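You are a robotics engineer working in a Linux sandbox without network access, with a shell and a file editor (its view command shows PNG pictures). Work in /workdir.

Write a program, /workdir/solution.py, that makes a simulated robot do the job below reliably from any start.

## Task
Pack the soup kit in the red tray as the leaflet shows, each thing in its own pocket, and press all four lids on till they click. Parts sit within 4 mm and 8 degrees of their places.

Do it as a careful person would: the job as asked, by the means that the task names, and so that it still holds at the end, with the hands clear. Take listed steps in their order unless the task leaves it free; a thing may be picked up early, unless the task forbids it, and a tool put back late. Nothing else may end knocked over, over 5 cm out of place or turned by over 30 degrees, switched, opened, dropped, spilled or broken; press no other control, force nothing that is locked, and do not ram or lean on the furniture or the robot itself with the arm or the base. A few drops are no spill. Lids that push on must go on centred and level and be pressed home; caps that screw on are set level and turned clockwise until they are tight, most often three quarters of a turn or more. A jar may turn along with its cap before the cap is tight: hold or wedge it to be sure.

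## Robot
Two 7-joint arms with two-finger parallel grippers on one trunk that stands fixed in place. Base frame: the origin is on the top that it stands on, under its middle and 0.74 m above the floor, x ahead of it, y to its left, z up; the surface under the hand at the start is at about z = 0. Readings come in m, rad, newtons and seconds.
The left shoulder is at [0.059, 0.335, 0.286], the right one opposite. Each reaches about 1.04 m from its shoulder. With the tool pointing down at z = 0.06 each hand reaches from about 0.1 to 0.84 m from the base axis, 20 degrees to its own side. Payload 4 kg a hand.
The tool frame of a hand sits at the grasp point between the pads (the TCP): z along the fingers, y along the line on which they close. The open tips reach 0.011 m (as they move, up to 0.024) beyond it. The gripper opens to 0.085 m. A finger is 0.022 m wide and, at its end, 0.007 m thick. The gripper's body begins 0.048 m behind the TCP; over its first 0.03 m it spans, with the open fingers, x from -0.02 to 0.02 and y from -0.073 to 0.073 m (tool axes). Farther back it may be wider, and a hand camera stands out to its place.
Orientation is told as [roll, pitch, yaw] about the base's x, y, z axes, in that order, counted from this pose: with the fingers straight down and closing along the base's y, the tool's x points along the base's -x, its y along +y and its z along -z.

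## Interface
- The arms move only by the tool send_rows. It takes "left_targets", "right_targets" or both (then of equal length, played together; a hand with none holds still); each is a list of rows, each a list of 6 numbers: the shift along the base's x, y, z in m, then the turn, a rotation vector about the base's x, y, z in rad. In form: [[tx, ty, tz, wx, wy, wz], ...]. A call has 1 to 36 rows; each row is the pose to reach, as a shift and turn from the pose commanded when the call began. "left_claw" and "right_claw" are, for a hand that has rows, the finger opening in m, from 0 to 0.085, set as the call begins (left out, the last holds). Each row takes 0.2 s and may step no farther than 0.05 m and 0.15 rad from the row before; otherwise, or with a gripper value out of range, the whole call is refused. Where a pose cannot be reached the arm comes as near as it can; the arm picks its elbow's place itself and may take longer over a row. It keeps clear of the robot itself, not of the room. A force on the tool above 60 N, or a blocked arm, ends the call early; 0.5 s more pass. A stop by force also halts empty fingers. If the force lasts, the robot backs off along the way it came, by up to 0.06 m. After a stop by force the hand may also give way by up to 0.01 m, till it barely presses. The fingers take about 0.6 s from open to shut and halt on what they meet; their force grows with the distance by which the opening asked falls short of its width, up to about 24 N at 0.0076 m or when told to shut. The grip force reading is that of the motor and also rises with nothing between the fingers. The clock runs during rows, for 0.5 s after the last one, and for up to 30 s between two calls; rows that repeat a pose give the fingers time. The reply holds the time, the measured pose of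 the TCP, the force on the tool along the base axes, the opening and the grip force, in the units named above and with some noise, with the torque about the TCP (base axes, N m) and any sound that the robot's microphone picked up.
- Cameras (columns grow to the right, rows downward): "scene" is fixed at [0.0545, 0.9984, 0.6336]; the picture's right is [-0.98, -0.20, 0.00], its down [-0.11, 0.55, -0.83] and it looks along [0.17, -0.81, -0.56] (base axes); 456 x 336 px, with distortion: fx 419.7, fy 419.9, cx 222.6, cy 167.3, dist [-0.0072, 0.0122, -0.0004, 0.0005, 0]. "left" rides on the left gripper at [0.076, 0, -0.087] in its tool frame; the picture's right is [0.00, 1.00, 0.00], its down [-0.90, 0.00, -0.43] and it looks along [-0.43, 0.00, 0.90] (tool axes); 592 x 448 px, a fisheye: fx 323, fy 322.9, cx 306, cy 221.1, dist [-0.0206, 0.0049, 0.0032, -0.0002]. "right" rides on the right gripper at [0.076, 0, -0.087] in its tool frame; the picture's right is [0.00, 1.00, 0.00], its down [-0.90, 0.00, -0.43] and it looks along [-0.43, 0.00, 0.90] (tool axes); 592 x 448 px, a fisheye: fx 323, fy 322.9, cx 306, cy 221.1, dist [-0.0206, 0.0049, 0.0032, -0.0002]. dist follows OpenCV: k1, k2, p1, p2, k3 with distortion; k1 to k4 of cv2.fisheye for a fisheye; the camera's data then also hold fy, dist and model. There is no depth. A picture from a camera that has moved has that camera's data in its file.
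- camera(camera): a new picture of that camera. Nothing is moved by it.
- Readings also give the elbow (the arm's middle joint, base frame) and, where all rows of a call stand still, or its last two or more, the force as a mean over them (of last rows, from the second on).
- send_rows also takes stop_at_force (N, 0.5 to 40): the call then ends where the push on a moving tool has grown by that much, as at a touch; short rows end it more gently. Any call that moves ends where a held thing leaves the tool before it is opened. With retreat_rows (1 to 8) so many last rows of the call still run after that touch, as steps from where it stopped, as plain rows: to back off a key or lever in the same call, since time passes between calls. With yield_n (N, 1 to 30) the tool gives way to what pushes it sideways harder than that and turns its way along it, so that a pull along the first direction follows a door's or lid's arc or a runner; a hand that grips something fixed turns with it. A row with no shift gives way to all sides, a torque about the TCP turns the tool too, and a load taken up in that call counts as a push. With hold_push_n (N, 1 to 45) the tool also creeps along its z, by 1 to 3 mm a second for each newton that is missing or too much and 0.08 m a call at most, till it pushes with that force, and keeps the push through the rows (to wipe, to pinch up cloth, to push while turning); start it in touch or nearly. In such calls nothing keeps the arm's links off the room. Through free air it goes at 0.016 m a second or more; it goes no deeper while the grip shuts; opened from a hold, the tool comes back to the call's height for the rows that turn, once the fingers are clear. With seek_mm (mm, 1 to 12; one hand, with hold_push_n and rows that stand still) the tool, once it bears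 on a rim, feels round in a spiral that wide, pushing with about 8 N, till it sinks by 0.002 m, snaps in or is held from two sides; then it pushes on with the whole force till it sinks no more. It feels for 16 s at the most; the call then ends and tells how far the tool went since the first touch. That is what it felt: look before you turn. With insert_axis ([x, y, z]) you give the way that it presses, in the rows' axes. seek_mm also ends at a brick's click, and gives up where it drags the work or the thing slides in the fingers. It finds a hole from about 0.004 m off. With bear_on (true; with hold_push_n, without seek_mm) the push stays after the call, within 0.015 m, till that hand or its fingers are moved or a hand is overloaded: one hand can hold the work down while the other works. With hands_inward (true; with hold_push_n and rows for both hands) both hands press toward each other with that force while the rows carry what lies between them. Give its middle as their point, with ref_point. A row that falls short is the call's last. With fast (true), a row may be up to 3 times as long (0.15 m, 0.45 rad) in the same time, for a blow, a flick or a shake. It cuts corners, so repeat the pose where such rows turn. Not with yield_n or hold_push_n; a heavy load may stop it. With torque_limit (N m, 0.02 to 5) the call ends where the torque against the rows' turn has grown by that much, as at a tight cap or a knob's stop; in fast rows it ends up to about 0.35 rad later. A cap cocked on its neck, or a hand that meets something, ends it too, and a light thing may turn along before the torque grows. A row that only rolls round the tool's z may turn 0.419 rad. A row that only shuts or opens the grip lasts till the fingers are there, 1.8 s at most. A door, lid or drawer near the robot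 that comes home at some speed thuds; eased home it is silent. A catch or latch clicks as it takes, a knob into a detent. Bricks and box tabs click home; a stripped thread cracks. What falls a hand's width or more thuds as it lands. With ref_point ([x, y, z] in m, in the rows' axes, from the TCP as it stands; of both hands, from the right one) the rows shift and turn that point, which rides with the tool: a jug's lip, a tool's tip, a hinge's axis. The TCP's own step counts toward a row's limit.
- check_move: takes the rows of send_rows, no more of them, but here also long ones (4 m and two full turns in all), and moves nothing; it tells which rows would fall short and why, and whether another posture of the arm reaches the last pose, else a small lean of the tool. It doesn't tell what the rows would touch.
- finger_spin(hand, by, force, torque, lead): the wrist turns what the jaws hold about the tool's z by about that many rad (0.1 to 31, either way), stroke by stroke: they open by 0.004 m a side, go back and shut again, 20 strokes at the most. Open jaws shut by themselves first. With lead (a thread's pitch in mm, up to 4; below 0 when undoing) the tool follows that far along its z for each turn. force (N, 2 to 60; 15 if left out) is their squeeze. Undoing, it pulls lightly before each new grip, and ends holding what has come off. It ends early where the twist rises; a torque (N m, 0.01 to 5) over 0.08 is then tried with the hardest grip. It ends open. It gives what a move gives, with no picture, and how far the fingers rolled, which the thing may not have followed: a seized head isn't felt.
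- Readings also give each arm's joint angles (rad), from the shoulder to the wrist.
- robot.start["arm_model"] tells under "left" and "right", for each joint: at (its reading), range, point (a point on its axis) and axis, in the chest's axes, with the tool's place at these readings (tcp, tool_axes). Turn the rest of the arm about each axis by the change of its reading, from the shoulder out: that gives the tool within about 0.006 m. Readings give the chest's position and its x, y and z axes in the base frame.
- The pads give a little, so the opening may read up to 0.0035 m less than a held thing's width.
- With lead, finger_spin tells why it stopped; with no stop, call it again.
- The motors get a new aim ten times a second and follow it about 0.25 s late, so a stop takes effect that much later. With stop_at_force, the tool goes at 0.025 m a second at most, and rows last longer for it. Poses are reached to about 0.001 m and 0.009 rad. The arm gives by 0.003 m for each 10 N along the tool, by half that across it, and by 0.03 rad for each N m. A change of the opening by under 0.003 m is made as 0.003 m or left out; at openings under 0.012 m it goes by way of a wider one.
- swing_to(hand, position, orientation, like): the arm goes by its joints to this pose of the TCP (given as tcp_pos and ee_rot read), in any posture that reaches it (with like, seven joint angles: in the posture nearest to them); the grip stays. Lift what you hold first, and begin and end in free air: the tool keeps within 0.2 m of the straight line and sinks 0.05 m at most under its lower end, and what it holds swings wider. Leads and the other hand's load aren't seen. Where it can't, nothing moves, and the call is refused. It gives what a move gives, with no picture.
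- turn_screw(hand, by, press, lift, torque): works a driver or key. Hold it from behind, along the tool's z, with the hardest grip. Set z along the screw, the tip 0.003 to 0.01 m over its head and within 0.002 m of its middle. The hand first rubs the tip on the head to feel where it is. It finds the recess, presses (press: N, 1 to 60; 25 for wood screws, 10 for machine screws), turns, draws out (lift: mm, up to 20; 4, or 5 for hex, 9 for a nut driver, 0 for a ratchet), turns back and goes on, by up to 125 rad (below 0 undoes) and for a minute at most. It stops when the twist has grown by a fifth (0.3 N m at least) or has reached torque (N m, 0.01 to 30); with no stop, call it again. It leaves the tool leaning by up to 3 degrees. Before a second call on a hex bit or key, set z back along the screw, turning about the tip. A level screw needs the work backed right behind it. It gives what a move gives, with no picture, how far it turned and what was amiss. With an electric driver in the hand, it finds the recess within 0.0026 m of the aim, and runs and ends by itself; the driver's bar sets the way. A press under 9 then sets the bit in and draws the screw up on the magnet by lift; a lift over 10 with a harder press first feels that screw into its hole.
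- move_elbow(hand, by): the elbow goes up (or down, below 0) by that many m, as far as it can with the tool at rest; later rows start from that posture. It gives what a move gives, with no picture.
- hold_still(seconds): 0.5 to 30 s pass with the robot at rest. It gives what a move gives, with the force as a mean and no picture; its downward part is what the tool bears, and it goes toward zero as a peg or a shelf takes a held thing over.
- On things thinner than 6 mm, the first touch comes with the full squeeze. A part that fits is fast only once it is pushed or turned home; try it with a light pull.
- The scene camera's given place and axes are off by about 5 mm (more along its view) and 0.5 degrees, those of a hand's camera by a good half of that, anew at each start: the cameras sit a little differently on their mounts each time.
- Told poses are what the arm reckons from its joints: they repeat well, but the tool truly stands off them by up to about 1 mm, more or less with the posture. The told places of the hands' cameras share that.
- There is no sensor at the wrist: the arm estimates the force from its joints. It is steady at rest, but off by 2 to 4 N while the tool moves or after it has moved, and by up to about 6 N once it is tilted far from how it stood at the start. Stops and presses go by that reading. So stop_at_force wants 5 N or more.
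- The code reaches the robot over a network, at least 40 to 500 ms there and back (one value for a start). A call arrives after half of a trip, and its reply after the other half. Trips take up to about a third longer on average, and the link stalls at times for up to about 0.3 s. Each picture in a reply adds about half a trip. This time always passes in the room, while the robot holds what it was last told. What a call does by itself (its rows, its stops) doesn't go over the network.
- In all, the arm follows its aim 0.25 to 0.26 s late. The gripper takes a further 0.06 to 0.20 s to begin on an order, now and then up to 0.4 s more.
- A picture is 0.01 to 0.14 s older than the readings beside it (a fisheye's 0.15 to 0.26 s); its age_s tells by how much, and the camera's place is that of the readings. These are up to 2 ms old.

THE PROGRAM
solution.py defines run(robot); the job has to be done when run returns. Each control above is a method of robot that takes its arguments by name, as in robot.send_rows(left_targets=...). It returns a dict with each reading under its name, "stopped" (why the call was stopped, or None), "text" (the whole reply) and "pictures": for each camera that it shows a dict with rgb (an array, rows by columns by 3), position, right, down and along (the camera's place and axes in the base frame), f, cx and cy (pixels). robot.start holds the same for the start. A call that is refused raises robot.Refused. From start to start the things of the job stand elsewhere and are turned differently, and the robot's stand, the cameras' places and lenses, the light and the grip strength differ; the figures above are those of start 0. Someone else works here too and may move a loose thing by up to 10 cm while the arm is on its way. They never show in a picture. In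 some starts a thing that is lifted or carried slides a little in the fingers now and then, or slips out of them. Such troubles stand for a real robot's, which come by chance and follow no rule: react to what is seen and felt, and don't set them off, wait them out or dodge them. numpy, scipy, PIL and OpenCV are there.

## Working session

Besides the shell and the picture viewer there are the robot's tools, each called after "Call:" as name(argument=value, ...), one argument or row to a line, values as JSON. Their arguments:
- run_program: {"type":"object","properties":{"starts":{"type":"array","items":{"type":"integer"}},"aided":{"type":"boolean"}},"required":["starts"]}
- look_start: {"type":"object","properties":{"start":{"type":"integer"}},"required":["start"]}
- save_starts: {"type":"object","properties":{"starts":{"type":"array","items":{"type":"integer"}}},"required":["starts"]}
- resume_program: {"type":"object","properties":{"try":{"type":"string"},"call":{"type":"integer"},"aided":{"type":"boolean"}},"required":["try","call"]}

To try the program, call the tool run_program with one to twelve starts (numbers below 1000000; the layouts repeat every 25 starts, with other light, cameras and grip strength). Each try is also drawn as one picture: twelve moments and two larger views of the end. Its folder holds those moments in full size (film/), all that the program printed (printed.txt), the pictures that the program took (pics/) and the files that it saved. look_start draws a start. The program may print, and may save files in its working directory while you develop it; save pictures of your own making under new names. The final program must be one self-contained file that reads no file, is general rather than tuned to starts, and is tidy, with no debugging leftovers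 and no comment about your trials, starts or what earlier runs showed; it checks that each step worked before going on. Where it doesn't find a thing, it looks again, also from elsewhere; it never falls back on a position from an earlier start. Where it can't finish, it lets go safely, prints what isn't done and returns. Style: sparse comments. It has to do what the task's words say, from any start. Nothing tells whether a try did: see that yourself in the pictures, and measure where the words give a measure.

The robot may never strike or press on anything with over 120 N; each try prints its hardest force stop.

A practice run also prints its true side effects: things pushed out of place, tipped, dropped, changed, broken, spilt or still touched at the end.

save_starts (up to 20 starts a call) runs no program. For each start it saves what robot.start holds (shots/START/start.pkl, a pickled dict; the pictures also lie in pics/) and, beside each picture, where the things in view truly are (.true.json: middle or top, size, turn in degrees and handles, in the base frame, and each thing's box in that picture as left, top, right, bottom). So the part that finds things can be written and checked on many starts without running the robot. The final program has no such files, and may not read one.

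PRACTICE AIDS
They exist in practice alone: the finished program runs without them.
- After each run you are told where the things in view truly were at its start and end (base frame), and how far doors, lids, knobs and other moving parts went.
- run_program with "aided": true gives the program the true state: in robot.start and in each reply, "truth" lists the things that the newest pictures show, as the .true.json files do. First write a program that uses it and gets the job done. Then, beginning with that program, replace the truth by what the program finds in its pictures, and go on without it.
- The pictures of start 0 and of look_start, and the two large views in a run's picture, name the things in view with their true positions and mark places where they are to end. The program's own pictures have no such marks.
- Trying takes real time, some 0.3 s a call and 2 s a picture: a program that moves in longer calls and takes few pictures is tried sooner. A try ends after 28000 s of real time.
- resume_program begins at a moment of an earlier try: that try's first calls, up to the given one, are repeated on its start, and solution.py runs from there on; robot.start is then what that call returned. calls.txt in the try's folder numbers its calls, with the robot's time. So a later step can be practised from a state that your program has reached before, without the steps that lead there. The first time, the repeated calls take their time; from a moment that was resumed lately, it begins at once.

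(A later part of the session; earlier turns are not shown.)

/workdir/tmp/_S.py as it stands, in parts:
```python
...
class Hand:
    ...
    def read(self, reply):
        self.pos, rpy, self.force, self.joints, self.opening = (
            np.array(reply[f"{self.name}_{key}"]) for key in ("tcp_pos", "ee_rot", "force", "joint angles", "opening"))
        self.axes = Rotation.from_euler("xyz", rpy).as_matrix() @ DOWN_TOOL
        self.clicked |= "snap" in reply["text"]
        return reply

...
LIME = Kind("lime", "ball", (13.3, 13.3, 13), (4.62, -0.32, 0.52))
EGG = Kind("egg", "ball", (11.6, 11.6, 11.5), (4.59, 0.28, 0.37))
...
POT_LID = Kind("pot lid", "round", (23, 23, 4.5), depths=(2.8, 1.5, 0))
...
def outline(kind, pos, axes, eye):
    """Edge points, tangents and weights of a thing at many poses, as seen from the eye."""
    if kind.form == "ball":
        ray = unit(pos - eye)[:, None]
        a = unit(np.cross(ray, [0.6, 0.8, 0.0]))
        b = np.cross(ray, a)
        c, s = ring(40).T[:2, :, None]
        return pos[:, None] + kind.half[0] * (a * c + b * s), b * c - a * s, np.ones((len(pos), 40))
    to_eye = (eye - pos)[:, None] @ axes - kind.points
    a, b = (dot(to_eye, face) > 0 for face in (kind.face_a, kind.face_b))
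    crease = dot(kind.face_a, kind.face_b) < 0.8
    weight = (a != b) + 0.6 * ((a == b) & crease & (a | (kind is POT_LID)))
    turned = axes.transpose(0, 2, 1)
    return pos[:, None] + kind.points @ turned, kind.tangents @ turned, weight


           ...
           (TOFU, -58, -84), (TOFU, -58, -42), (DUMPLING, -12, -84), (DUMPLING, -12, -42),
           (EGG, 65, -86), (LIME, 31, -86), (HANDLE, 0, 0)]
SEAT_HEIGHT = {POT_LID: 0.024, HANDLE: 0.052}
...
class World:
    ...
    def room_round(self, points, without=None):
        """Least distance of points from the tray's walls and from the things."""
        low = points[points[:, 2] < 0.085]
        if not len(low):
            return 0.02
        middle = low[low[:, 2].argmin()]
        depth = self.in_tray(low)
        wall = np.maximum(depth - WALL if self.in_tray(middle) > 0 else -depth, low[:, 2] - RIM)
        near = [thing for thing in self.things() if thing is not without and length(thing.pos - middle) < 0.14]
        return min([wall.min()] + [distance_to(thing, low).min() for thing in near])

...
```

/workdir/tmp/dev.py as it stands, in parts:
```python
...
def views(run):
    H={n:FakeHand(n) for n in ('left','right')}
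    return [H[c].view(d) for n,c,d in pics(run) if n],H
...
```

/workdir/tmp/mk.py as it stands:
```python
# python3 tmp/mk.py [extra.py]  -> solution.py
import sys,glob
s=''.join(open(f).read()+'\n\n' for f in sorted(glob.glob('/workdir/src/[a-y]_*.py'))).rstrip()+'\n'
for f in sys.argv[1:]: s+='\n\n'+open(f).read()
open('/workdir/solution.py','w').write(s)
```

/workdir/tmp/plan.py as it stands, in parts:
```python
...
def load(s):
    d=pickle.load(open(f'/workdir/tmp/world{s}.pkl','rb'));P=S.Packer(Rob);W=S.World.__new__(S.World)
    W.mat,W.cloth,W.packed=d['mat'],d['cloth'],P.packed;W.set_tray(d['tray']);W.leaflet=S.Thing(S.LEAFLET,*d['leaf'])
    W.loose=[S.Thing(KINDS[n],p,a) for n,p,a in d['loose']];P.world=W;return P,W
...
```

```bash
cd /workdir && cat > tmp/ed.py <<'EOF'
def sub(f,a,b,n=1):
    f='/workdir/'+f
    s=open(f).read(); assert s.count(a)>=1,(f,a); open(f,'w').write(s.replace(a,b) if n==0 else s.replace(a,b,n))
A,B,C,D,E,F=('src/%s.py'%n for n in 'a_base b_hand c_things d_world e_plan f_job'.split());G='tmp/dbg.py'
EOF
cd tmp && python3 - <<'EOF'
from ed import *
sub(D,'(EGG, 65, -86), (LIME, 31, -86)','(LIME, 31, -86), (EGG, 65, -86)')
sub(D,'            return 0.02\n','            return 0.03\n')
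sub(D,'''        if kind.form == "ball":
            return best
''','''            best.score -= 0.3 * (kind is POT_LID)  # an empty pocket looks much like a clear lid
        if kind.form == "ball":
            return best
''')
EOF
python3 plan.py v 5 | cut -c1-200 | tail -12; cd .. && python3 tmp/mk.py tmp/dbg.py
```

```text
   8 white ball [240. 210.] tilt 0 r slant 0 pc 0.0 look 0 0 off [-3. 16.] | put [0.  0.  4.2] yaw 150 slant 0 c 1.0 gap 3.8 legs 3 t 0.3
   9 black ball [277. 287.] tilt 0 r slant 0 pc 0.0 look 0 0 off [-3. 16.] | put [0.  0.  4.2] yaw 120 slant 0 c 0.8 gap 3.8 legs 3 t 0.2
  10 black ball [230. 307.] tilt 0 r slant 0 pc 0.0 look 0 0 off [ 0. 16.] | put [0.  0.  4.2] yaw 135 slant 0 c 0.7 gap 5.7 legs 3 t 0.1
  11 black ball [154. 392.] tilt 0 r slant 0 pc 2.1 look 6 150 off [-3. 16.] | put [0.  0.  4.2] yaw 150 slant 0 c 0.7 gap 4.0 legs 4 t 0.8
  12 tofu       [371. 217.] tilt 0 r slant 0 pc 0.0 look 0 0 off [ 0. 28.] | put [ 3.8 -0.   5.1] yaw 90 slant 18 c 1.7 gap 3.0 legs 3 t 0.3
  13 tofu       [405. 306.] tilt 0 r slant 0 pc 0.0 look 0 30 off [ 0. 28.] | put [ 3.8 -0.   5.1] yaw 90 slant 18 c 1.8 gap 3.0 legs 3 t 0.4
  14 dumpling   [464. 265.] tilt 0 r slant 0 pc 0.0 look 0 60 off [ 0. 19.] | put [0. 0. 1.] yaw 120 slant 0 c 1.9 gap 0.8 legs 3 t 0.4
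  15 dumpling   [530. 448.] tilt 90 l slant 34 pc 0.0 look 0 34 off [ 0. 19.] | STAGE [360. 240.  25.] yaw 105 slant 56 c 4.6 gap 41.0 legs 3 t 1.1
  15 dumpling   [360. 240.] tilt 0 r slant 0 pc 0.0 look 0 0 off [ 0. 19.] | put [0. 0. 1.] yaw 135 slant 0 c 0.1 gap 4.3 legs 3 t 0.1
  16 lime       [389. 384.] tilt 0 l slant 0 pc 0.2 look 0 0 off [ 3. 16.] | put [0.  0.  4.2] yaw 60 slant 0 c 0.9 gap 2.8 legs 3 t 0.6
  17 egg        [505. 369.] tilt 0 l slant 0 pc 0.0 look 0 0 off [ 6. 16.] | put [0.  0.  5.7] yaw 150 slant 0 c 8.6 gap -2.1 legs 3 t 2.3
  18 tray lid   [ 419. -182.] tilt 0 l slant 0 pc 0.0 look 0 0 off [ 0. 18.] | put [0. 0. 0.] yaw 180 slant 0 c 0.0 gap 17.9 legs 3 t 0.0
```

Call:
run_program(
  starts=[1,2,6,7],
  aided=true,
)

```text
start 1: the program ran to its end; ended at 2235 s after 1179 calls; force stops 0; side effects: none; picture: runs/028_start1/film.png
truly, at the start (base frame, m): black soup ball middle [0.223, 0.283, 0.023], turned -129.0 degrees; black soup ball middle [0.147, 0.288, 0.013], turned -58.0 degrees; black soup ball middle [0.156, 0.461, 0.013], turned 84.0 degrees; white fish ball middle [0.311, 0.334, 0.023], turned -89.0 degrees; white fish ball middle [0.312, 0.407, 0.023], turned -78.0 degrees; white fish ball middle [0.31, 0.479, 0.023], turned -83.0 degrees; fried tofu piece middle [0.391, 0.331, 0.022], turned -115.0 degrees; fried tofu piece middle [0.455, 0.472, 0.022], turned -27.0 degrees; dumpling middle [0.48, 0.366, 0.024], turned -164.0 degrees; dumpling middle [0.458, 0.422, 0.024], turned 5.0 degrees; small lime middle [0.328, 0.566, 0.013], turned 56.0 degrees; braised quail egg middle [0.55, 0.453, 0.011], turned 51.0 degrees; white seasoning pot middle [0.24, 0.209, 0.023], turned -136.0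 degrees; yellow seasoning pot middle [0.161, 0.104, 0.013], turned 84.0 degrees; blue seasoning pot middle [0.15, 0.383, 0.013], turned -151.0 degrees; pot lid middle [0.252, -0.064, 0.015], turned 73.0 degrees
truly, at the end (base frame, m): black soup ball middle [0.366, 0.254, 0.026], turned -49.0 degrees; black soup ball middle [0.365, 0.213, 0.026], turned 6.0 degrees; black soup ball middle [0.367, 0.172, 0.026], turned 132.0 degrees; white fish ball middle [0.323, 0.255, 0.026], turned -133.0 degrees; white fish ball middle [0.324, 0.214, 0.026], turned -148.0 degrees; white fish ball middle [0.322, 0.17, 0.026], turned -54.0 degrees; fried tofu piece middle [0.326, 0.087, 0.025], turned 180.0 degrees; fried tofu piece middle [0.326, 0.128, 0.025], turned -1.0 degrees; dumpling middle [0.371, 0.086, 0.027], turned -149.0 degrees; dumpling middle [0.371, 0.128, 0.027], turned -28.0 degrees; small lime middle [0.414, 0.087, 0.026], turned 103.0 degrees; braised quail egg middle [0.445, 0.083, 0.024], turned 134.0 degrees; white seasoning pot middle [0.431, 0.244, 0.026], turned 178.0 degrees; yellow seasoning pot middle [0.431, 0.187, 0.026], turned 84.0 degrees; blue seasoning pot middle [0.43, 0.129, 0.026], turned -165.0 degrees; pot lid middle [0.431, 0.244, 0.037], turned 27.0 degrees
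138 Trouble: stopped in row 4 (right hand): the held thing left the tool; the commanded pose is now the measured one
923 Trouble: the egg is out of reach
987 Trouble: the egg is out of reach
1050 Trouble: the egg is out of reach
1113 Trouble: the egg is out of reach
1176 Trouble: the egg is out of reach
1179 Not done: egg, tray lid
calls 1179 t 2234.5 cpu 212

start 2: the program ran to its end; ended at 2474 s after 1162 calls; force stops 0; side effects: none; picture: runs/028_start2/film.png
truly, at the start (base frame, m): black soup ball middle [0.241, 0.297, 0.023], turned -178.0 degrees; black soup ball middle [0.229, 0.407, 0.023], turned -93.0 degrees; black soup ball middle [0.23, 0.482, 0.023], turned -78.0 degrees; white fish ball middle [0.14, 0.251, 0.013], turned -62.0 degrees; white fish ball middle [0.312, 0.407, 0.023], turned -78.0 degrees; white fish ball middle [0.139, 0.367, 0.013], turned 59.0 degrees; fried tofu piece middle [0.42, 0.342, 0.022], turned -81.0 degrees; fried tofu piece middle [0.421, 0.458, 0.022], turned 1.0 degrees; dumpling middle [0.358, 0.358, 0.024], turned -28.0 degrees; dumpling middle [0.486, 0.427, 0.024], turned -129.0 degrees; small lime middle [0.368, 0.499, 0.023], turned -15.0 degrees; braised quail egg middle [0.487, 0.498, 0.022], turned -144.0 degrees; white seasoning pot middle [0.232, 0.17, 0.023], turned -90.0 degrees; yellow seasoning pot middle [0.179, 0.098, 0.018], turned 44.0 degrees; blue seasoning pot middle [0.138, 0.451, 0.013], turned 123.0 degrees; pot lid middle [0.278, -0.056, 0.015], turned -152.0 degrees
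truly, at the end (base frame, m): black soup ball middle [0.365, 0.258, 0.026], turned -98.0 degrees; black soup ball middle [0.363, 0.213, 0.026], turned -65.0 degrees; black soup ball middle [0.364, 0.173, 0.026], turned -129.0 degrees; white fish ball middle [0.324, 0.215, 0.026], turned -93.0 degrees; white fish ball middle [0.321, 0.256, 0.026], turned 1.0 degrees; white fish ball middle [0.322, 0.172, 0.026], turned 22.0 degrees; fried tofu piece middle [0.324, 0.089, 0.025], turned 0.0 degrees; fried tofu piece middle [0.421, 0.458, 0.022], turned 1.0 degrees; dumpling middle [0.358, 0.358, 0.024], turned -28.0 degrees; dumpling middle [0.486, 0.427, 0.024], turned -129.0 degrees; small lime middle [0.368, 0.499, 0.023], turned -15.0 degrees; braised quail egg middle [0.487, 0.498, 0.022], turned -144.0 degrees; white seasoning pot middle [0.431, 0.247, 0.026], turned -136.0 degrees; yellow seasoning pot middle [0.431, 0.189, 0.026], turned 74.0 degrees; blue seasoning pot middle [0.43, 0.131, 0.026], turned 135.0 degrees; pot lid middle [0.431, 0.247, 0.037], turned 118.0 degrees
198 Trouble: the arm falls short of its aim
803 Trouble: the black ball has moved
874 Trouble: the black ball has moved
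948 Trouble: the black ball has moved
1023 Trouble: the black ball has moved
1159 Trouble: the tofu is out of reach
1162 Not done: tofu, tofu, dumpling, dumpling, lime, egg, tray lid
calls 1162 t 2473.6 cpu 233

start 6: the program ran to its end; ended at 2788 s after 1321 calls; force stops 0; side effects: none; picture: runs/028_start6/film.png
truly, at the start (base frame, m): black soup ball middle [0.252, 0.386, 0.023], turned 146.0 degrees; black soup ball middle [0.152, 0.345, 0.013], turned 57.0 degrees; black soup ball middle [0.23, 0.482, 0.023], turned -78.0 degrees; white fish ball middle [0.311, 0.334, 0.023], turned -89.0 degrees; white fish ball middle [0.312, 0.407, 0.023], turned -78.0 degrees; white fish ball middle [0.31, 0.479, 0.023], turned -83.0 degrees; fried tofu piece middle [0.391, 0.331, 0.022], turned -115.0 degrees; fried tofu piece middle [0.418, 0.486, 0.022], turned -111.0 degrees; dumpling middle [0.473, 0.33, 0.024], turned -91.0 degrees; dumpling middle [0.419, 0.396, 0.024], turned 16.0 degrees; small lime middle [0.375, 0.54, 0.013], turned 75.0 degrees; braised quail egg middle [0.561, 0.527, 0.012], turned -168.0 degrees; white seasoning pot middle [0.167, 0.421, 0.013], turned -54.0 degrees; yellow seasoning pot middle [0.172, 0.165, 0.013], turned 88.0 degrees; blue seasoning pot middle [0.232, 0.322, 0.023], turned -106.0 degrees; pot lid middle [0.178, -0.025, 0.011], turned 116.0 degrees
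truly, at the end (base frame, m): black soup ball middle [0.366, 0.253, 0.026], turned 168.0 degrees; black soup ball middle [0.366, 0.212, 0.026], turned 43.0 degrees; black soup ball middle [0.362, 0.17, 0.026], turned -128.0 degrees; white fish ball middle [0.323, 0.255, 0.026], turned -132.0 degrees; white fish ball middle [0.322, 0.214, 0.026], turned 160.0 degrees; white fish ball middle [0.324, 0.173, 0.026], turned -101.0 degrees; fried tofu piece middle [0.324, 0.086, 0.025], turned -180.0 degrees; fried tofu piece middle [0.325, 0.129, 0.025], turned -91.0 degrees; dumpling middle [0.37, 0.086, 0.027], turned -76.0 degrees; dumpling middle [0.37, 0.128, 0.027], turned -15.0 degrees; small lime middle [0.41, 0.084, 0.026], turned 58.0 degrees; braised quail egg middle [0.446, 0.086, 0.025], turned -122.0 degrees; white seasoning pot middle [0.432, 0.244, 0.026], turned -68.0 degrees; yellow seasoning pot middle [0.429, 0.186, 0.026], turned 57.0 degrees; blue seasoning pot middle [0.427, 0.131, 0.032], turned -121.0 degrees; pot lid middle [0.429, 0.186, 0.037], turned 69.0 degrees
930 Trouble: something is in the way at the tray lid
1006 Trouble: something is in the way at the tray lid
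1086 Trouble: something is in the way at the tray lid
1162 Trouble: something is in the way at the tray lid
1239 Trouble: something is in the way at the tray lid
1316 Trouble: something is in the way at the tray lid
1321 Not done: tray lid
calls 1321 t 2787.6 cpu 168

start 7: the program ran to its end; ended at 2250 s after 1123 calls; force stops 0; side effects: none; picture: runs/028_start7/film.png
truly, at the start (base frame, m): black soup ball middle [0.278, 0.422, 0.023], turned 177.0 degrees; black soup ball middle [0.155, 0.411, 0.013], turned 171.0 degrees; black soup ball middle [0.229, 0.482, 0.023], turned -78.0 degrees; white fish ball middle [0.311, 0.335, 0.023], turned -89.0 degrees; white fish ball middle [0.157, 0.336, 0.013], turned 140.0 degrees; white fish ball middle [0.145, 0.509, 0.013], turned -124.0 degrees; fried tofu piece middle [0.391, 0.331, 0.022], turned -115.0 degrees; fried tofu piece middle [0.391, 0.404, 0.022], turned -99.0 degrees; dumpling middle [0.485, 0.346, 0.024], turned -136.0 degrees; dumpling middle [0.469, 0.406, 0.024], turned -80.0 degrees; small lime middle [0.368, 0.457, 0.023], turned 163.0 degrees; braised quail egg middle [0.474, 0.583, 0.012], turned -22.0 degrees; white seasoning pot middle [0.156, 0.25, 0.013], turned 72.0 degrees; yellow seasoning pot middle [0.139, 0.152, 0.013], turned 43.0 degrees; blue seasoning pot middle [0.229, 0.172, 0.023], turned 43.0 degrees; pot lid middle [0.134, 0.014, 0.005], turned -100.0 degrees
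truly, at the end (base frame, m): black soup ball middle [0.367, 0.257, 0.026], turned -168.0 degrees; black soup ball middle [0.364, 0.216, 0.026], turned 149.0 degrees; black soup ball middle [0.365, 0.168, 0.026], turned -28.0 degrees; white fish ball middle [0.322, 0.256, 0.026], turned -134.0 degrees; white fish ball middle [0.325, 0.212, 0.026], turned 142.0 degrees; white fish ball middle [0.325, 0.171, 0.026], turned 132.0 degrees; fried tofu piece middle [0.325, 0.088, 0.025], turned -180.0 degrees; fried tofu piece middle [0.327, 0.13, 0.025], turned -89.0 degrees; dumpling middle [0.485, 0.346, 0.024], turned -136.0 degrees; dumpling middle [0.469, 0.406, 0.024], turned -80.0 degrees; small lime middle [0.368, 0.457, 0.023], turned 163.0 degrees; braised quail egg middle [0.474, 0.583, 0.012], turned -22.0 degrees; white seasoning pot middle [0.432, 0.247, 0.026], turned 119.0 degrees; yellow seasoning pot middle [0.432, 0.189, 0.026], turned 13.0 degrees; blue seasoning pot middle [0.433, 0.131, 0.026], turned 60.0 degrees; pot lid middle [0.432, 0.247, 0.037], turned -100.0 degrees
780 Trouble: the tofu is out of reach
849 Trouble: the tofu is out of reach
918 Trouble: the tofu is out of reach
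980 Trouble: the tofu is out of reach
1050 Trouble: the tofu is out of reach
1120 Trouble: the tofu is out of reach
1123 Not done: tofu, dumpling, dumpling, lime, egg, tray lid
calls 1123 t 2250.0 cpu 180
```

```bash
cd /workdir; for s in 1 2 6 7; do echo == $s; grep -h "held\|STOPPED\|HEARD" runs/028_start$s/log.txt | awk '/held/{split($0,a,"[][]"); split(a[2],v," "); if (v[1]^2+v[2]^2+v[3]^2>6.25) print; next} {print}' | cut -c1-150; done
```

```text
== 1
 337  670.7    HEARD snap
 401  789.3    HEARD snap
 455  892.3    HEARD snap
== 2
 391  832.3    HEARD snap
 453  958.6    HEARD snap
 491 1037.4    HEARD snap
== 6
 269  556.4    HEARD snap
 330  682.8    HEARD snap
 372  768.6    HEARD snap
== 7
 222  427.4    HEARD snap
 289  557.9    HEARD snap
 359  696.3    HEARD snap
```

```bash
cd /workdir && awk '$1>=128 && $1<=200' runs/028_start1/log.txt | cut -c1-330; grep -c held runs/028_start*/log.txt; grep -h "" runs/028_start1/texts.txt | cut -d' ' -f2- | sed 's/[-0-9.]\+/#/g' | sort | uniq -c | sort -rn | cut -c1-300 | head
```

```text
 128  257.9    fit in pick <yellow pot [162.  103.6  13. ] tilt 0 yaw 0 s0.82> moved [-0.1 -0.1  0. ] colour 0.10  | true yellow seasoning pot [-1.   0.4  0. ]
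 130  264.6    lower True to [162.1 103.7  33. ] at [161.9 104.   33.3] ax(yaw 45 slant 0) F [0.3 0.3 0.6] open 53.2 
 130  264.6    settle err [-0.2  0.3  0.3] 
 131  266.6    grip 0.0 -> at [161.7 104.   33.3] ax(yaw 45 slant 0) F [0.  1.2 0.3] open 40.1 
 134  269.9    held yellow seasoning pot true offset in tool [ 0.7  0.4 -0.4] open 40.1
 134  269.9   put_in 1
 137  275.1    held yellow seasoning pot true offset in tool [ 0.5  1.5 -0.1] open 40.1
 137  275.1    track_tray 383.1 171.4 -0.11 
 138  276.9     STOPPED stopped in row 4 (right hand): the held thing left the tool; the commanded pose is now the measured one
 138  276.9  PRINT Trouble: stopped in row 4 (right hand): the held thing left the tool; the commanded pose is now the measured one
 138  276.9  recover
 139  278.5  survey [-12.1  17.6   0. ]
 143  289.4   grip 85.0 -> at [330.  540.  300.5] ax(yaw -90 slant 6) F [ 0.7 -0.8  0.2] open 85.1 
 144  291.6   grip 85.0 -> at [ 400.  -399.5  299.7] ax(yaw 180 slant 0) F [-0.5  0.5 -2.7] open 85.1 
runs/028_start1/log.txt:40
runs/028_start2/log.txt:30
runs/028_start6/log.txt:38
runs/028_start7/log.txt:29
      5 send_rows ["stopped in row # (left hand): the force on the tool changed by as much as was asked; the commanded pose now lies on the row's line, as far along as the tool got"]
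      3 send_rows ['heard: snap']
      1 send_rows ['stopped in row # (right hand): the held thing left the tool; the commanded pose is now the measured one']
```

```bash
cd /workdir && awk '$1>=145 && $1<=260' runs/028_start1/log.txt | grep -v "settle\|grip\|use \|lower\|track" | cut -c1-420 | head -30; echo; grep -h "fit in inspect" runs/028_start*/log.txt | sed 's/fit in inspect//; s/colour/c/; s/| true [a-z ]*//' | awk '{$2="";print}' | paste - - | sed 's/<[a-z ]*\[[^]]*\]//2' | cut -c1-200 | grep -v " pot "
```

```text
 202  403.5     found 18 of 18 trli(420,-83,31)0.58 li(328,565,13)0.83 eg(549,453,11)0.80 blba(156,460,13)0.76 blba(148,287,13)0.73 blba(224,282,23)0.72 yepo(431,187,26)0.70 du(458,422,24)0.69 to(391,330,22)0.68 to(454,471,22)0.68 du(480,365,24)0.66 blpo(150,382,13)0.59 whba(310,478,23)0.85 whba(313,406,23)0.84 whba(312,333,23)0.82 poli(252,-65,14)0.67 poli(127,-225,4)0.60 poli(107,-8,4)0.48
 202  403.5  transfer 1
 202  403.5   plan [<left off [ 0.  0. 20.] pitch 0>, [[431.4 187.   46. ], ax(yaw -45 slant 0)], True] 
 206  439.2   locate <yellow pot [430.9 188.3  26. ] tilt 0 yaw 0 s0.73> | true yellow seasoning pot [-0.9 -0.3 -0. ] 
 206  439.2   plan [<left off [ 0.  0. 20.] pitch 0>, [[430.9 188.3  46. ], ax(yaw -45 slant 0)], True] 
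 206  439.2   pick <yellow pot [430.9 188.3  26. ] tilt 0 yaw 0 s0.73> <left off [ 0.  0. 20.] pitch 0> [430.9 188.3  46. ] ax(yaw -45 slant 0)
 212  445.5    fit in pick <yellow pot [430.9 188.2  26. ] tilt 0 yaw 0 s0.83> moved [-0.  -0.1  0. ] colour 0.35  | true yellow seasoning pot [-0.9 -0.2 -0. ]
 217  455.5    held yellow seasoning pot true offset in tool [ 0.6 -0.3 -0. ] open 40.1
 217  455.5   put_in 1
 220  458.1    held yellow seasoning pot true offset in tool [ 0.6 -0.1  0.5] open 40.1
 221  460.0    bring [[430.8 188.3  47.1], ax(yaw -45 slant 0)] 
 225  469.2    let_go
 227  473.4    inspect 1
 235  490.6     fit in inspect <yellow pot [430.3 189.   26. ] tilt 0 yaw 0 s0.87> moved [-0.2  0.7  0. ] colour 0.38  | true yellow seasoning pot [-0.3 -1.  -0. ]
 235  490.6     fit in inspect <yellow pot [430.6 189.2  26.7] tilt 3 yaw -0 s0.89> moved [0.3 0.2 0.7] colour 0.34  | true yellow seasoning pot [-0.6 -1.2 -0.7]
 235  490.6  transfer 2
 235  490.6   plan [<right off [ 0.  0. 20.] pitch 24>, [[158.1 380.3  31.3], ax(yaw 165 slant 24)], False] cpu 3.0
 244  516.6   locate <blue pot [151.7 382.6  13. ] tilt 0 yaw 0 s0.79> | true blue seasoning pot [-1.7  0.4  0. ] 
 244  516.6   plan [<right off [ 0.  0. 20.] pitch 24>, [[159.6 380.5  31.3], ax(yaw 165 slant 24)], False] cpu 2.2
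 244  516.6   pick <blue pot [151.7 382.6  13. ] tilt 0 yaw 0 s0.79> <right off [ 0.  0. 20.] pitch 24> [159.6 380.5  31.3] ax(yaw 165 slant 24)
 250  529.7    fit in pick <blue pot [150.5 382.6  13. ] tilt 0 yaw 0 s0.71> moved [-1.3 -0.   0. ] colour 0.15  | true blue seasoning pot [-0.5  0.4  0. ]
 257  543.3    held blue seasoning pot true offset in tool [-2.   0.2  0.6] open 39.5
 257  543.3   set_aside <blue pot [151.7 382.6  13. ] tilt 0 yaw 0 s0.79>
 258  546.3    bring [[248.4 217.8  42.6], ax(yaw 165 slant 24)] 
 260  553.1    let_go

492  <white ball [324. 254.6 26. ] tilt 0 yaw -0 s0.80> moved [-0.1 -0.2 0. ] c 0.02 [-2. 1.4 -0. ]	492   tilt 0 yaw -0 s0.80> moved [-0. 0.1 -0.3] c 0.02 [-2. 1.3 0.3]
531  <white ball [324.9 214.8 26. ] tilt 0 yaw -0 s0.82> moved [1.4 1.1 0. ] c 0.01 [-0.9 0.2 -0. ]	531   tilt 0 yaw -0 s0.82> moved [ 0. -0. 0.3] c 0.01 [-0.9 0.3 -0.3]
562  <white ball [323.9 171.2 26. ] tilt 0 yaw -0 s0.78> moved [ 0.3 -0.6 0. ] c 0.01 [-0.9 -0.2 0. ]	562   tilt 0 yaw -0 s0.78> moved [ 0. -0. 0.1] c 0.01 [-0.9 -0.2 -0.1]
594  <black ball [367.3 253.8 26. ] tilt 0 yaw -0 s0.75> moved [ 1.1 -1. 0. ] c 0.02 [-1.3 1.2 -0. ]	594   tilt 0 yaw -0 s0.75> moved [ 0.1 -0.1 0.8] c 0.02 [-1.4 1.3 -0.8]
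653  <black ball [365.6 213.4 26. ] tilt 0 yaw -0 s0.74> moved [-0.5 0.8 0. ] c 0.01 [-0.6 0.6 0. ]	653   tilt 0 yaw -0 s0.74> moved [-0.1 0.5 -1.4] c 0.01 [-0.5 0.1 1.4]
710  <black ball [367.3 172.7 26. ] tilt 0 yaw -0 s0.77> moved [1.8 1.1 0. ] c 0.04 [-0.3 -0.7 -0. ]	710   tilt 0 yaw -0 s0.77> moved [-0.1 0. -0.4] c 0.04 [-0.3 -0.7 0.4]
753  <tofu [327.1 88. 25. ] tilt 0 yaw -0 s0.63> moved [1.5 0.5 0. ] c 0.04 [-1.1 -1. 0. ]	753   tilt 4 yaw -2 s0.66> moved [-0.9 -0.8 -2.4] c 0.03 [-0.2 -0.2 2.4]
783  <tofu [325.4 130.3 25. ] tilt 0 yaw -0 s0.63> moved [-0.2 0.9 0. ] c 0.03 [ 0.6 -1.3 0. ]	783   tilt 6 yaw -2 s0.69> moved [ 0.4 -1.2 -5.8] c 0.03 [ 0.1 -0.1 5.8]
815  <dumpling [372.5 87.7 27. ] tilt 0 yaw -0 s0.73> moved [1.1 0.2 0. ] c 0.08 [-0.5 -0.7 -0. ]	815   tilt 3 yaw -0 s0.73> moved [-0.8 -0.1 -0.6] c 0.07 [ 0.3 -0.6 0.6]
849  <dumpling [372.4 129.5 27. ] tilt 0 yaw -0 s0.70> moved [1. 0.2 0. ] c 0.08 [-0.4 -0.5 -0. ]	849   tilt 4 yaw -0 s0.72> moved [0.4 0.9 0.4] c 0.45 [-0.9 -1.4 -0.4]
888  <lime [417.1 87.6 26. ] tilt 0 yaw 0 s0.85> moved [2.5 2.1 0. ] c 0.08 [-1.1 -0.6 0. ]	888   tilt 0 yaw 0 s0.85> moved [0. 0.3 1.7] c 0.09 [-1.1 -0.9 -1.7]
923  <egg [444.7 82.6 24.5] tilt 0 yaw -0 s0.65> moved [-3.1 -1.6 0. ] c 0.13 [ 0.3 0.4 -0.5]	923   tilt 0 yaw -0 s0.65> moved [-0. -0.1 -1. ] c 0.13 [0.4 0.5 0.5]
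550  <white ball [320.9 256.4 26. ] tilt 0 yaw -0 s0.81> moved [-1.3 -0.2 0. ] c 0.01 [ 0.1 -0.4 0. ]	550   tilt 0 yaw -0 s0.81> moved [ 0.1 -0.1 0.7] c 0.01 [ 0. -0.2 -0.7]
588  <white ball [323.9 215.2 26. ] tilt 0 yaw 0 s0.78> moved [1.6 0.5 0. ] c 0.01 [ 0.1 -0.2 0. ]	588   tilt 0 yaw 0 s0.78> moved [-0.1 0.1 -0.7] c 0.01 [ 0.1 -0.3 0.7]
648  <white ball [322.1 172.5 26. ] tilt 0 yaw 0 s0.83> moved [-0.1 -0.1 0. ] c 0.01 [-0.1 -0.5 -0. ]	648   tilt 0 yaw 0 s0.83> moved [0.1 0. 0.4] c 0.01 [-0.1 -0.5 -0.4]
678  <black ball [363.9 257.2 26. ] tilt 0 yaw 0 s0.72> moved [0.2 0.5 0. ] c 0.03 [ 1.1 0.8 -0. ]	678   tilt 0 yaw 0 s0.72> moved [ 0.1 -0.1 0.3] c 0.03 [ 1. 0.8 -0.3]
739  <black ball [362.1 213.3 26. ] tilt 0 yaw 0 s0.77> moved [-1.5 -1.2 0. ] c 0.02 [ 0.9 -0.3 0. ]	739   tilt 0 yaw 0 s0.77> moved [-0. 0. -0.1] c 0.02 [ 0.9 -0.3 0.1]
794  <black ball [360.9 173.5 26. ] tilt 0 yaw -0 s0.75> moved [-3.4 1. 0. ] c 0.03 [ 1.1 -0.5 -0. ]	794   tilt 0 yaw -0 s0.75> moved [-0.1 -0. -0.1] c 0.03 [ 1.1 -0.5 0.1]
1126  <black ball [363.3 173. 26. ] tilt 0 yaw 0 s0.75> moved [-0.9 0.6 0. ] c 0.04 [ 0.7 -0. 0. ]	1126   tilt 0 yaw 0 s0.75> moved [-0.4 0.1 -1.5] c 0.04 [ 1.2 -0.1 1.5]
1159  <tofu [323.4 89.8 25. ] tilt 0 yaw -1 s0.58> moved [-0.7 1. 0. ] c 0.03 [ 0.6 -0.8 0. ]	1159   tilt 5 yaw -1 s0.67> moved [-1.2 -1.7 -4.1] c 0.03 [1.8 0.8 4.1]
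407  <white ball [322.5 255.9 26. ] tilt 0 yaw 0 s0.81> moved [-0.1 -0.3 0. ] c 0.02 [-0.5 1.1 -0. ]	407   tilt 0 yaw 0 s0.81> moved [-0. 0.1 -0.4] c 0.02 [-0.4 1. 0.4]
475  <white ball [322. 214.7 26. ] tilt 0 yaw 0 s0.81> moved [-0.6 0.4 0. ] c 0.01 [ 0. 0.3 -0. ]	475   tilt 0 yaw 0 s0.81> moved [ 0.2 -0.1 1.6] c 0.01 [-0.2 0.4 -1.6]
511  <white ball [324.1 174.1 26. ] tilt 0 yaw 0 s0.77> moved [1.7 1.9 0. ] c 0.01 [-0.1 0.9 0. ]	511   tilt 0 yaw 0 s0.77> moved [-0.1 0. -0.5] c 0.01 [-0.1 0.9 0.5]
574  <black ball [365.3 254.1 26. ] tilt 0 yaw 0 s0.77> moved [ 0.6 -2. 0. ] c 0.03 [0.7 0.9 0. ]	574   tilt 0 yaw 0 s0.77> moved [-0. -0. -0.1] c 0.03 [0.7 1. 0.1]
634  <black ball [366.1 214.9 26. ] tilt 0 yaw 0 s0.72> moved [1.4 0.6 0. ] c 0.02 [-0.1 0.1 -0. ]	634   tilt 0 yaw 0 s0.73> moved [-0.3 0.4 -1.4] c 0.02 [ 0.2 -0.3 1.4]
702  <black ball [362.5 171.6 26. ] tilt 0 yaw 0 s0.75> moved [-2.4 -0.5 0. ] c 0.02 [ 0.5 0.4 -0. ]	702   tilt 0 yaw 0 s0.75> moved [-0.1 0. -0.4] c 0.02 [0.6 0.4 0.4]
742  <tofu [326.6 88.4 25. ] tilt 0 yaw 0 s0.62> moved [1.6 0. 0. ] c 0.02 [-0.6 -0.4 0. ]	742   tilt 3 yaw -1 s0.69> moved [-0.8 -1.2 -3.7] c 0.01 [0.2 0.9 3.7]
779  <tofu [325.4 130.6 25. ] tilt 0 yaw -1 s0.58> moved [0.5 0.4 0. ] c 0.02 [0.6 0.4 0. ]	779   tilt 4 yaw 0 s0.65> moved [ 1.8 -0.9 -5.4] c 0.02 [-1.2 1.3 5.4]
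808  <dumpling [371.5 89.1 27. ] tilt 0 yaw 0 s0.72> moved [0.4 0.7 0. ] c 0.10 [-0.5 -0.1 0. ]	808   tilt 2 yaw 0 s0.73> moved [-0.1 -0.1 -0.7] c 0.10 [-0.4 0. 0.7]
843  <dumpling [371.4 129.7 27. ] tilt 0 yaw 0 s0.71> moved [ 0.3 -0.4 0. ] c 0.10 [-0.4 0.3 -0. ]	843   tilt 2 yaw 0 s0.72> moved [-0.3 -0. -0.8] c 0.09 [-0.1 0.3 0.8]
882  <lime [414.8 85.9 26. ] tilt 0 yaw 0 s0.85> moved [ 0.7 -0.7 0. ] c 0.06 [ 0.2 -0.9 -0. ]	882   tilt 0 yaw 0 s0.85> moved [ 0. -0. 0.] c 0.06 [ 0.2 -0.9 -0. ]
919  <egg [446.1 86.1 24.5] tilt 0 yaw -1 s0.68> moved [-0.3 2.9 0. ] c 0.15 [-0.1 -0.1 0.5]	919   tilt 0 yaw -1 s0.68> moved [0. 0.2 1.2] c 0.16 [-0.1 -0.2 -0.7]
399  <white ball [322.5 256.1 26. ] tilt 0 yaw 0 s0.78> moved [-1.2 -0.7 0. ] c 0.02 [-0.5 -0.1 -0. ]	399   tilt 0 yaw 0 s0.78> moved [ 0.2 -0.1 0.9] c 0.02 [-0.7 0. -0.9]
456  <white ball [324.6 212.9 26. ] tilt 0 yaw 0 s0.81> moved [ 0.8 -1.5 0. ] c 0.00 [ 0.4 -0.9 -0. ]	456   tilt 0 yaw 0 s0.81> moved [-0. 0. -0.2] c 0.00 [ 0.4 -0.9 0.2]
524  <white ball [324.7 171.3 26. ] tilt 0 yaw 0 s0.81> moved [ 1. -1. 0.] c 0.02 [ 0.3 -0.3 -0. ]	524   tilt 0 yaw 0 s0.81> moved [ 0.1 -0. 0.4] c 0.02 [ 0.2 -0.3 -0.4]
582  <black ball [366.8 256.5 26. ] tilt 0 yaw 0 s0.70> moved [1.1 0. 0. ] c 0.02 [ 0.2 0.5 -0. ]	582   tilt 0 yaw 0 s0.70> moved [-0. 0.2 -0.7] c 0.03 [0.2 0.3 0.7]
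643  <black ball [363.8 215.4 26. ] tilt 0 yaw 0 s0.78> moved [-2.1 1. 0. ] c 0.03 [0.2 0.6 0. ]	643   tilt 0 yaw 0 s0.79> moved [-0.2 0.3 -2.2] c 0.04 [0.5 0.3 2.2]
707  <black ball [365.8 168.9 26. ] tilt 0 yaw 0 s0.67> moved [-0.9 -3.2 0. ] c 0.03 [-0.8 -0.9 -0. ]	707   tilt 0 yaw 0 s0.71> moved [-0.7 -0.4 -3.8] c 0.03 [-0.1 -0.5 3.8]
744  <tofu [326.5 88.3 25. ] tilt 0 yaw -2 s0.63> moved [-0.2 -0.2 0. ] c 0.03 [-1.5 -0.3 0. ]	744   tilt 2 yaw -3 s0.67> moved [-1. -1.3 -4. ] c 0.03 [-0.5 1. 4. ]
780  <tofu [328.6 130.3 25. ] tilt 0 yaw -0 s0.60> moved [2.2 0.1 0. ] c 0.02 [-1.6 -0.3 0. ]	780   tilt 5 yaw 0 s0.68> moved [ 0.3 -1. -3.5] c 0.02 [-1.9 0.7 3.5]
```

```bash
cd /workdir && awk '($1>=355 && $1<=376) || ($1>=880 && $1<=935)' runs/028_start6/log.txt | grep -v "settle\|use \|track" | cut -c1-200; python3 - <<'EOF'
import json
last=None
for l in open('/workdir/runs/028_start6/views.jsonl'):
    m=json.loads(l)
    for o in m['truth'] or []:
        if o['name'].startswith('blue'):
            c=(tuple(o['centre']),o['tilt'])
            if c!=last and m['n']>200: print(m['n'],c)
            last=c
EOF
```

```text
 357  741.1   press_on 5
 360  747.0    fit in aim <blue pot [430.7 130.6  26. ] tilt 0 yaw 0 s0.92> moved [0.8 1.  0. ] colour 0.09  | true blue seasoning pot [0.3 0.4 0. ]
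 361  749.7    bring [[430.5 130.4  56.1], ax(yaw -135 slant 0)] 
 362  752.8    lower True to [430.5 130.4  66.1] at [431.1 130.2  66.4] ax(yaw -135 slant 0) F [ 0.1 -0.1 -1. ] open 45.1 
 369  763.8    lower True to [430.5 130.4  59.1] at [430.9 130.3  59.4] ax(yaw -135 slant 0) F [-0.8 -0.4 -1.2] open 45.1 
 372  768.6    HEARD snap
 372  768.6    let_go
 373  772.0     grip 50.0 -> at [431.3 130.3  56.1] ax(yaw -135 slant 0) F [-0.6  0.5 -0.7] open 49.9 
 374  774.3  transfer 6
 374  774.3   plan [<right off [-6.  0. 16.] pitch 0>, [[317.4 333.4  39. ], ax(yaw 180 slant 0)], True] cpu 2.5
 882 1754.7     fit in inspect <lime [414.8  85.9  26. ] tilt 0 yaw 0 s0.85> moved [ 0.7 -0.7  0. ] colour 0.06  | true small lime [ 0.2 -0.9 -0. ]
 882 1754.7     fit in inspect <lime [414.8  85.9  26. ] tilt 0 yaw 0 s0.85> moved [ 0. -0.  0.] colour 0.06  | true small lime [ 0.2 -0.9 -0. ]
 882 1754.7  transfer 17
 882 1754.7   plan [<left off [ 6.  0. 16.] pitch 0>, [[559.4 533.1  27.5], ax(yaw 105 slant 0)], True] cpu 2.9
 883 1760.2   grip 35.2 -> at [389.5 181.6  87.9] ax(yaw 105 slant 17) F [-0.1  0.3  0. ] open 34.9 
 887 1766.3   locate <egg [561.  526.9  11.5] tilt 0 yaw 0 s0.80> | true braised quail egg [0.  0.1 0.5] 
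 887 1766.3   plan [<left off [ 6.  0. 16.] pitch 0>, [[559.4 532.7  27.5], ax(yaw 105 slant 0)], True] 
 887 1766.3   pick <egg [561.  526.9  11.5] tilt 0 yaw 0 s0.80> <left off [ 6.  0. 16.] pitch 0> [559.4 532.7  27.5] ax(yaw 105 slant 0)
 888 1770.5    grip 35.2 -> at [540.9 601.2  94.7] ax(yaw 105 slant 0) F [-0.4  0.1  1.2] open 34.9 
 892 1774.5    fit in pick <egg [560.8 526.3  11.5] tilt 0 yaw 0 s0.83> moved [-0.2 -0.5  0. ] colour 0.07  | true braised quail egg [0.2 0.7 0.5]
 894 1783.3    lower True to [559.4 532.7  27.5] at [559.3 533.3  28.2] ax(yaw 105 slant 0) F [-0.1  0.9  0.9] open 34.9 
 896 1786.9    grip 0.0 -> at [559.8 532.2  27.4] ax(yaw 105 slant 0) F [0.1 1.8 0.9] open 23.7 
 899 1790.8    held braised quail egg true offset in tool [-0.6  0.3 -0.9] open 23.7
 899 1790.8   put_in 17
 903 1799.9    held braised quail egg true offset in tool [-1.   0.2 -0.6] open 23.7
 908 1808.2    bring [[442.5  90.1  46.2], ax(yaw 150 slant 0)] 
 909 1812.7    lower True to [442.5  90.1  56.2] at [442.6  90.   56.2] ax(yaw 150 slant 0) F [-0.1  1.5  0.2] open 23.7 
 911 1816.5    lower True to [442.5  90.1  46.2] at [442.7  90.2  45.7] ax(yaw 150 slant 0) F [-1.   0.5  0.7] open 23.7 
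 911 1816.5    let_go
 912 1818.6     grip 26.2 -> at [442.8  90.2  45.8] ax(yaw 150 slant 0) F [-0.8  0.3  0.7] open 25.9 
 913 1821.5    inspect 17
 919 1829.1     fit in inspect <egg [446.1  86.1  24.5] tilt 0 yaw -1 s0.68> moved [-0.3  2.9  0. ] colour 0.15  | true braised quail egg [-0.1 -0.1  0.5]
 919 1829.1     fit in inspect <egg [446.1  86.2  25.7] tilt 0 yaw -1 s0.68> moved [0.  0.2 1.2] colour 0.16  | true braised quail egg [-0.1 -0.2 -0.7]
 919 1829.1  transfer 18
 919 1829.1   plan [<left off [ 0.   0.  17.5] pitch 0>, [[420.2 -83.4  49. ], ax(yaw -180 slant 0)], True] 
 920 1831.8   grip 32.0 -> at [422.9 182.2  88.3] ax(yaw 105 slant 18) F [0.  0.1 0.9] open 32.0 
 924 1838.6   locate <tray lid [420.  -83.   31.5] tilt 0 yaw -0 s0.59> 
 924 1838.6   plan [<left off [ 0.   0.  17.5] pitch 0>, [[420. -83.  49.], ax(yaw 180 slant 0)], True] 
 924 1838.6   pick <tray lid [420.  -83.   31.5] tilt 0 yaw -0 s0.59> <left off [ 0.   0.  17.5] pitch 0> [420. -83.  49.] ax(yaw 180 slant 0)
 925 1841.2    grip 32.0 -> at [343.7 -83.3 114. ] ax(yaw -180 slant 0) F [-0.7  1.8 -0.8] open 32.0 
 928 1843.9    fit in pick <tray lid [420.1 -83.4  31.5] tilt 0 yaw -0 s0.50> moved [ 0.  -0.4  0. ] colour 0.30 
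 930 1850.1    lower False to [420. -83.  49.] at [420.8 -83.4  64.3] ax(yaw 180 slant 0) F [-0.9  1.   3.7] open 32.0 
 930 1850.1  PRINT Trouble: something is in the way at the tray lid
 930 1850.1  recover
 931 1852.2   grip 37.0 -> at [420.  -82.7  64.2] ax(yaw 180 slant 0) F [0.4 0.7 1.9] open 37.1 
 932 1854.1  survey [-12.1  17.6   0. ]
 935 1862.6   grip 85.0 -> at [329.9 540.2 300. ] ax(yaw -90 slant 6) F [-1.3  0.7  0.7] open 85.1 
210 ((0.232, 0.322, 0.074), 0)
213 ((0.353, 0.098, 0.093), 0)
225 ((0.43, 0.13, 0.026), 0)
277 ((0.431, 0.13, 0.026), 0)
339 ((0.431, 0.131, 0.026), 0)
382 ((0.431, 0.13, 0.026), 0)
916 ((0.427, 0.131, 0.032), 26)
```

```bash
cd /workdir && awk '($1>=185 && $1<=199) || ($1>=770 && $1<=804)' runs/028_start2/log.txt | grep -v "settle\|use \|track" | cut -c1-200; grep -v "stopped in" runs/028_start2/texts.txt | cut -c1-250; sed -n '193,199p' runs/028_start2/calls.txt
```

```text
 190  400.0     fit in inspect <yellow pot [429.5 188.7  26. ] tilt 0 yaw 0 s0.86> moved [-0.   0.4  0. ] colour 0.27  | true yellow seasoning pot [ 0.5  0.3 -0. ]
 190  400.0     fit in inspect <yellow pot [429.7 188.8  26.7] tilt 3 yaw 0 s0.87> moved [0.2 0.1 0.7] colour 0.27  | true yellow seasoning pot [ 0.3  0.2 -0.7]
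 190  400.0  transfer 2
 190  400.0   plan [<right off [ 0.  0. 20.] pitch 12>, [[137.9 447.3  32.5], ax(yaw -75 slant 12)], False] cpu 2.2
 191  404.9   grip 53.0 -> at [435.7 190.2  94.3] ax(yaw 15 slant 0) F [0.9 1.3 0.8] open 53.2 
 194  409.6   locate <blue pot [137.2 450.8  13. ] tilt 0 yaw 0 s0.80> | true blue seasoning pot [0.8 0.2 0. ] 
 194  409.6   plan [<right off [ 0.  0. 20.] pitch 12>, [[138.2 446.8  32.5], ax(yaw -75 slant 12)], False] 
 194  409.6   pick <blue pot [137.2 450.8  13. ] tilt 0 yaw 0 s0.80> <right off [ 0.  0. 20.] pitch 12> [138.2 446.8  32.5] ax(yaw -75 slant 12)
 195  413.2    grip 53.0 -> at [182.2 406.   84.3] ax(yaw -45 slant 17) F [-0.4 -0.6  0. ] open 53.2 
 198  417.8  PRINT Trouble: the arm falls short of its aim
 198  417.8  recover
 199  418.9  survey [-12.1  17.6   0. ]
 770 1587.1    grip 40.0 -> at [423.4 410.8 107.1] ax(yaw -15 slant 0) F [-1.7  0.5  1.4] open 40.5 
 773 1589.9    fit in pick <black ball [350.7 431.4  23. ] tilt 0 yaw 0 s0.73> moved [-0.3  0.3  0. ] colour 0.02  | true black soup ball [ 0.3 -0.4  0. ]
 774 1596.2    lower True to [350.9 431.1  39. ] at [350.8 430.9  39.3] ax(yaw -15 slant 0) F [-1.8 -0.8  1.2] open 40.5 
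 775 1598.3    grip 0.0 -> at [350.7 430.8  39.4] ax(yaw -15 slant 0) F [-1.8 -0.9  1.8] open 27.2 
 778 1601.8    held black soup ball true offset in tool [-0.1 -0.1 -0.3] open 27.2
 778 1601.8   put_in 11
 781 1607.8    held black soup ball true offset in tool [-0.1  0.5 -0.2] open 27.2
 782 1610.5    bring [[364.2 173.   46.2], ax(yaw -45 slant 0)] 
 783 1615.1    lower True to [364.2 173.   56.2] at [364.1 173.1  55.5] ax(yaw -45 slant 0) F [-0.6 -0.2  1.2] open 27.2 
 785 1618.9    lower True to [364.2 173.   46.2] at [364.1 173.2  47.5] ax(yaw -45 slant 0) F [-1.8 -0.4  2.8] open 27.2 
 785 1618.9    let_go
 786 1620.9     grip 31.0 -> at [364.2 173.1  47.5] ax(yaw -45 slant 0) F [-1.8 -0.4  2.8] open 31.5 
 787 1623.5    inspect 11
 794 1634.3     fit in inspect <black ball [360.9 173.5  26. ] tilt 0 yaw -0 s0.75> moved [-3.4  1.   0. ] colour 0.03  | true black soup ball [ 1.1 -0.5 -0. ]
 794 1634.3     fit in inspect <black ball [360.9 173.5  25.9] tilt 0 yaw -0 s0.75> moved [-0.1 -0.  -0.1] colour 0.03  | true black soup ball [ 1.1 -0.5  0.1]
 794 1634.3  transfer 11
 794 1634.3   plan [<left off [ 0.   0.  20.5] pitch 0>, [[360.9 173.5  46.5], ax(yaw -135 slant 0)], True] 
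 795 1637.2   grip 40.0 -> at [357.  172.3  94. ] ax(yaw 180 slant 0) F [-2.  -1.9  0.5] open 40.5 
 798 1640.9   locate <black ball [363.4 173.   42.6] tilt 0 yaw 0 s0.74> | true black soup ball [ -1.4  -0.  -16.6] 
 798 1640.9   plan [<left off [ 0.  0. 16.] pitch 0>, [[363.4 173.   58.6], ax(yaw -135 slant 0)], True] 
 798 1640.9   pick <black ball [363.4 173.   42.6] tilt 0 yaw 0 s0.74> <left off [ 0.  0. 16.] pitch 0> [363.4 173.   58.6] ax(yaw -135 slant 0)
 799 1643.8    grip 31.0 -> at [307.5 119.9 109.1] ax(yaw -135 slant 0) F [-2.2 -0.7  1.7] open 31.5 
 803 1647.9    fit in pick <black ball [368.  177.3  42.6] tilt 0 yaw 0 s0.53> moved [4.6 4.3 0. ] colour 0.09  | true black soup ball [ -6.   -4.3 -16.6]
 803 1647.9  PRINT Trouble: the black ball has moved
 803 1647.9  recover
 804 1650.5  survey [  4.6 -28.5   0. ]
196 send_rows ['right hand out of reach, approached as far as the arm can: row 7 (row 7: the arm would meet the other arm; short by 0.006 m and 0.052 rad)']
197 send_rows ['right hand out of reach, approached as far as the arm can: row 1 (row 1: the arm would meet the other arm; short by 0.006 m and 0.052 rad)']
198 send_rows ['right hand out of reach, approached as far as the arm can: row 1 (row 1: the arm would meet the other arm; short by 0.006 m and 0.052 rad)']
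199 send_rows ['right hand out of reach, approached as far as the arm can: row 1 (row 1: the arm would meet the other arm; short by 0.006 m and 0.0 rad)']
391 send_rows ['heard: snap']
453 send_rows ['heard: snap']
491 send_rows ['heard: snap']
193 409.6 s send_rows
194 410.1 s camera
195 413.2 s send_rows
196 415.6 s send_rows
197 416.7 s send_rows
198 417.8 s send_rows
199 418.9 s send_rows
```

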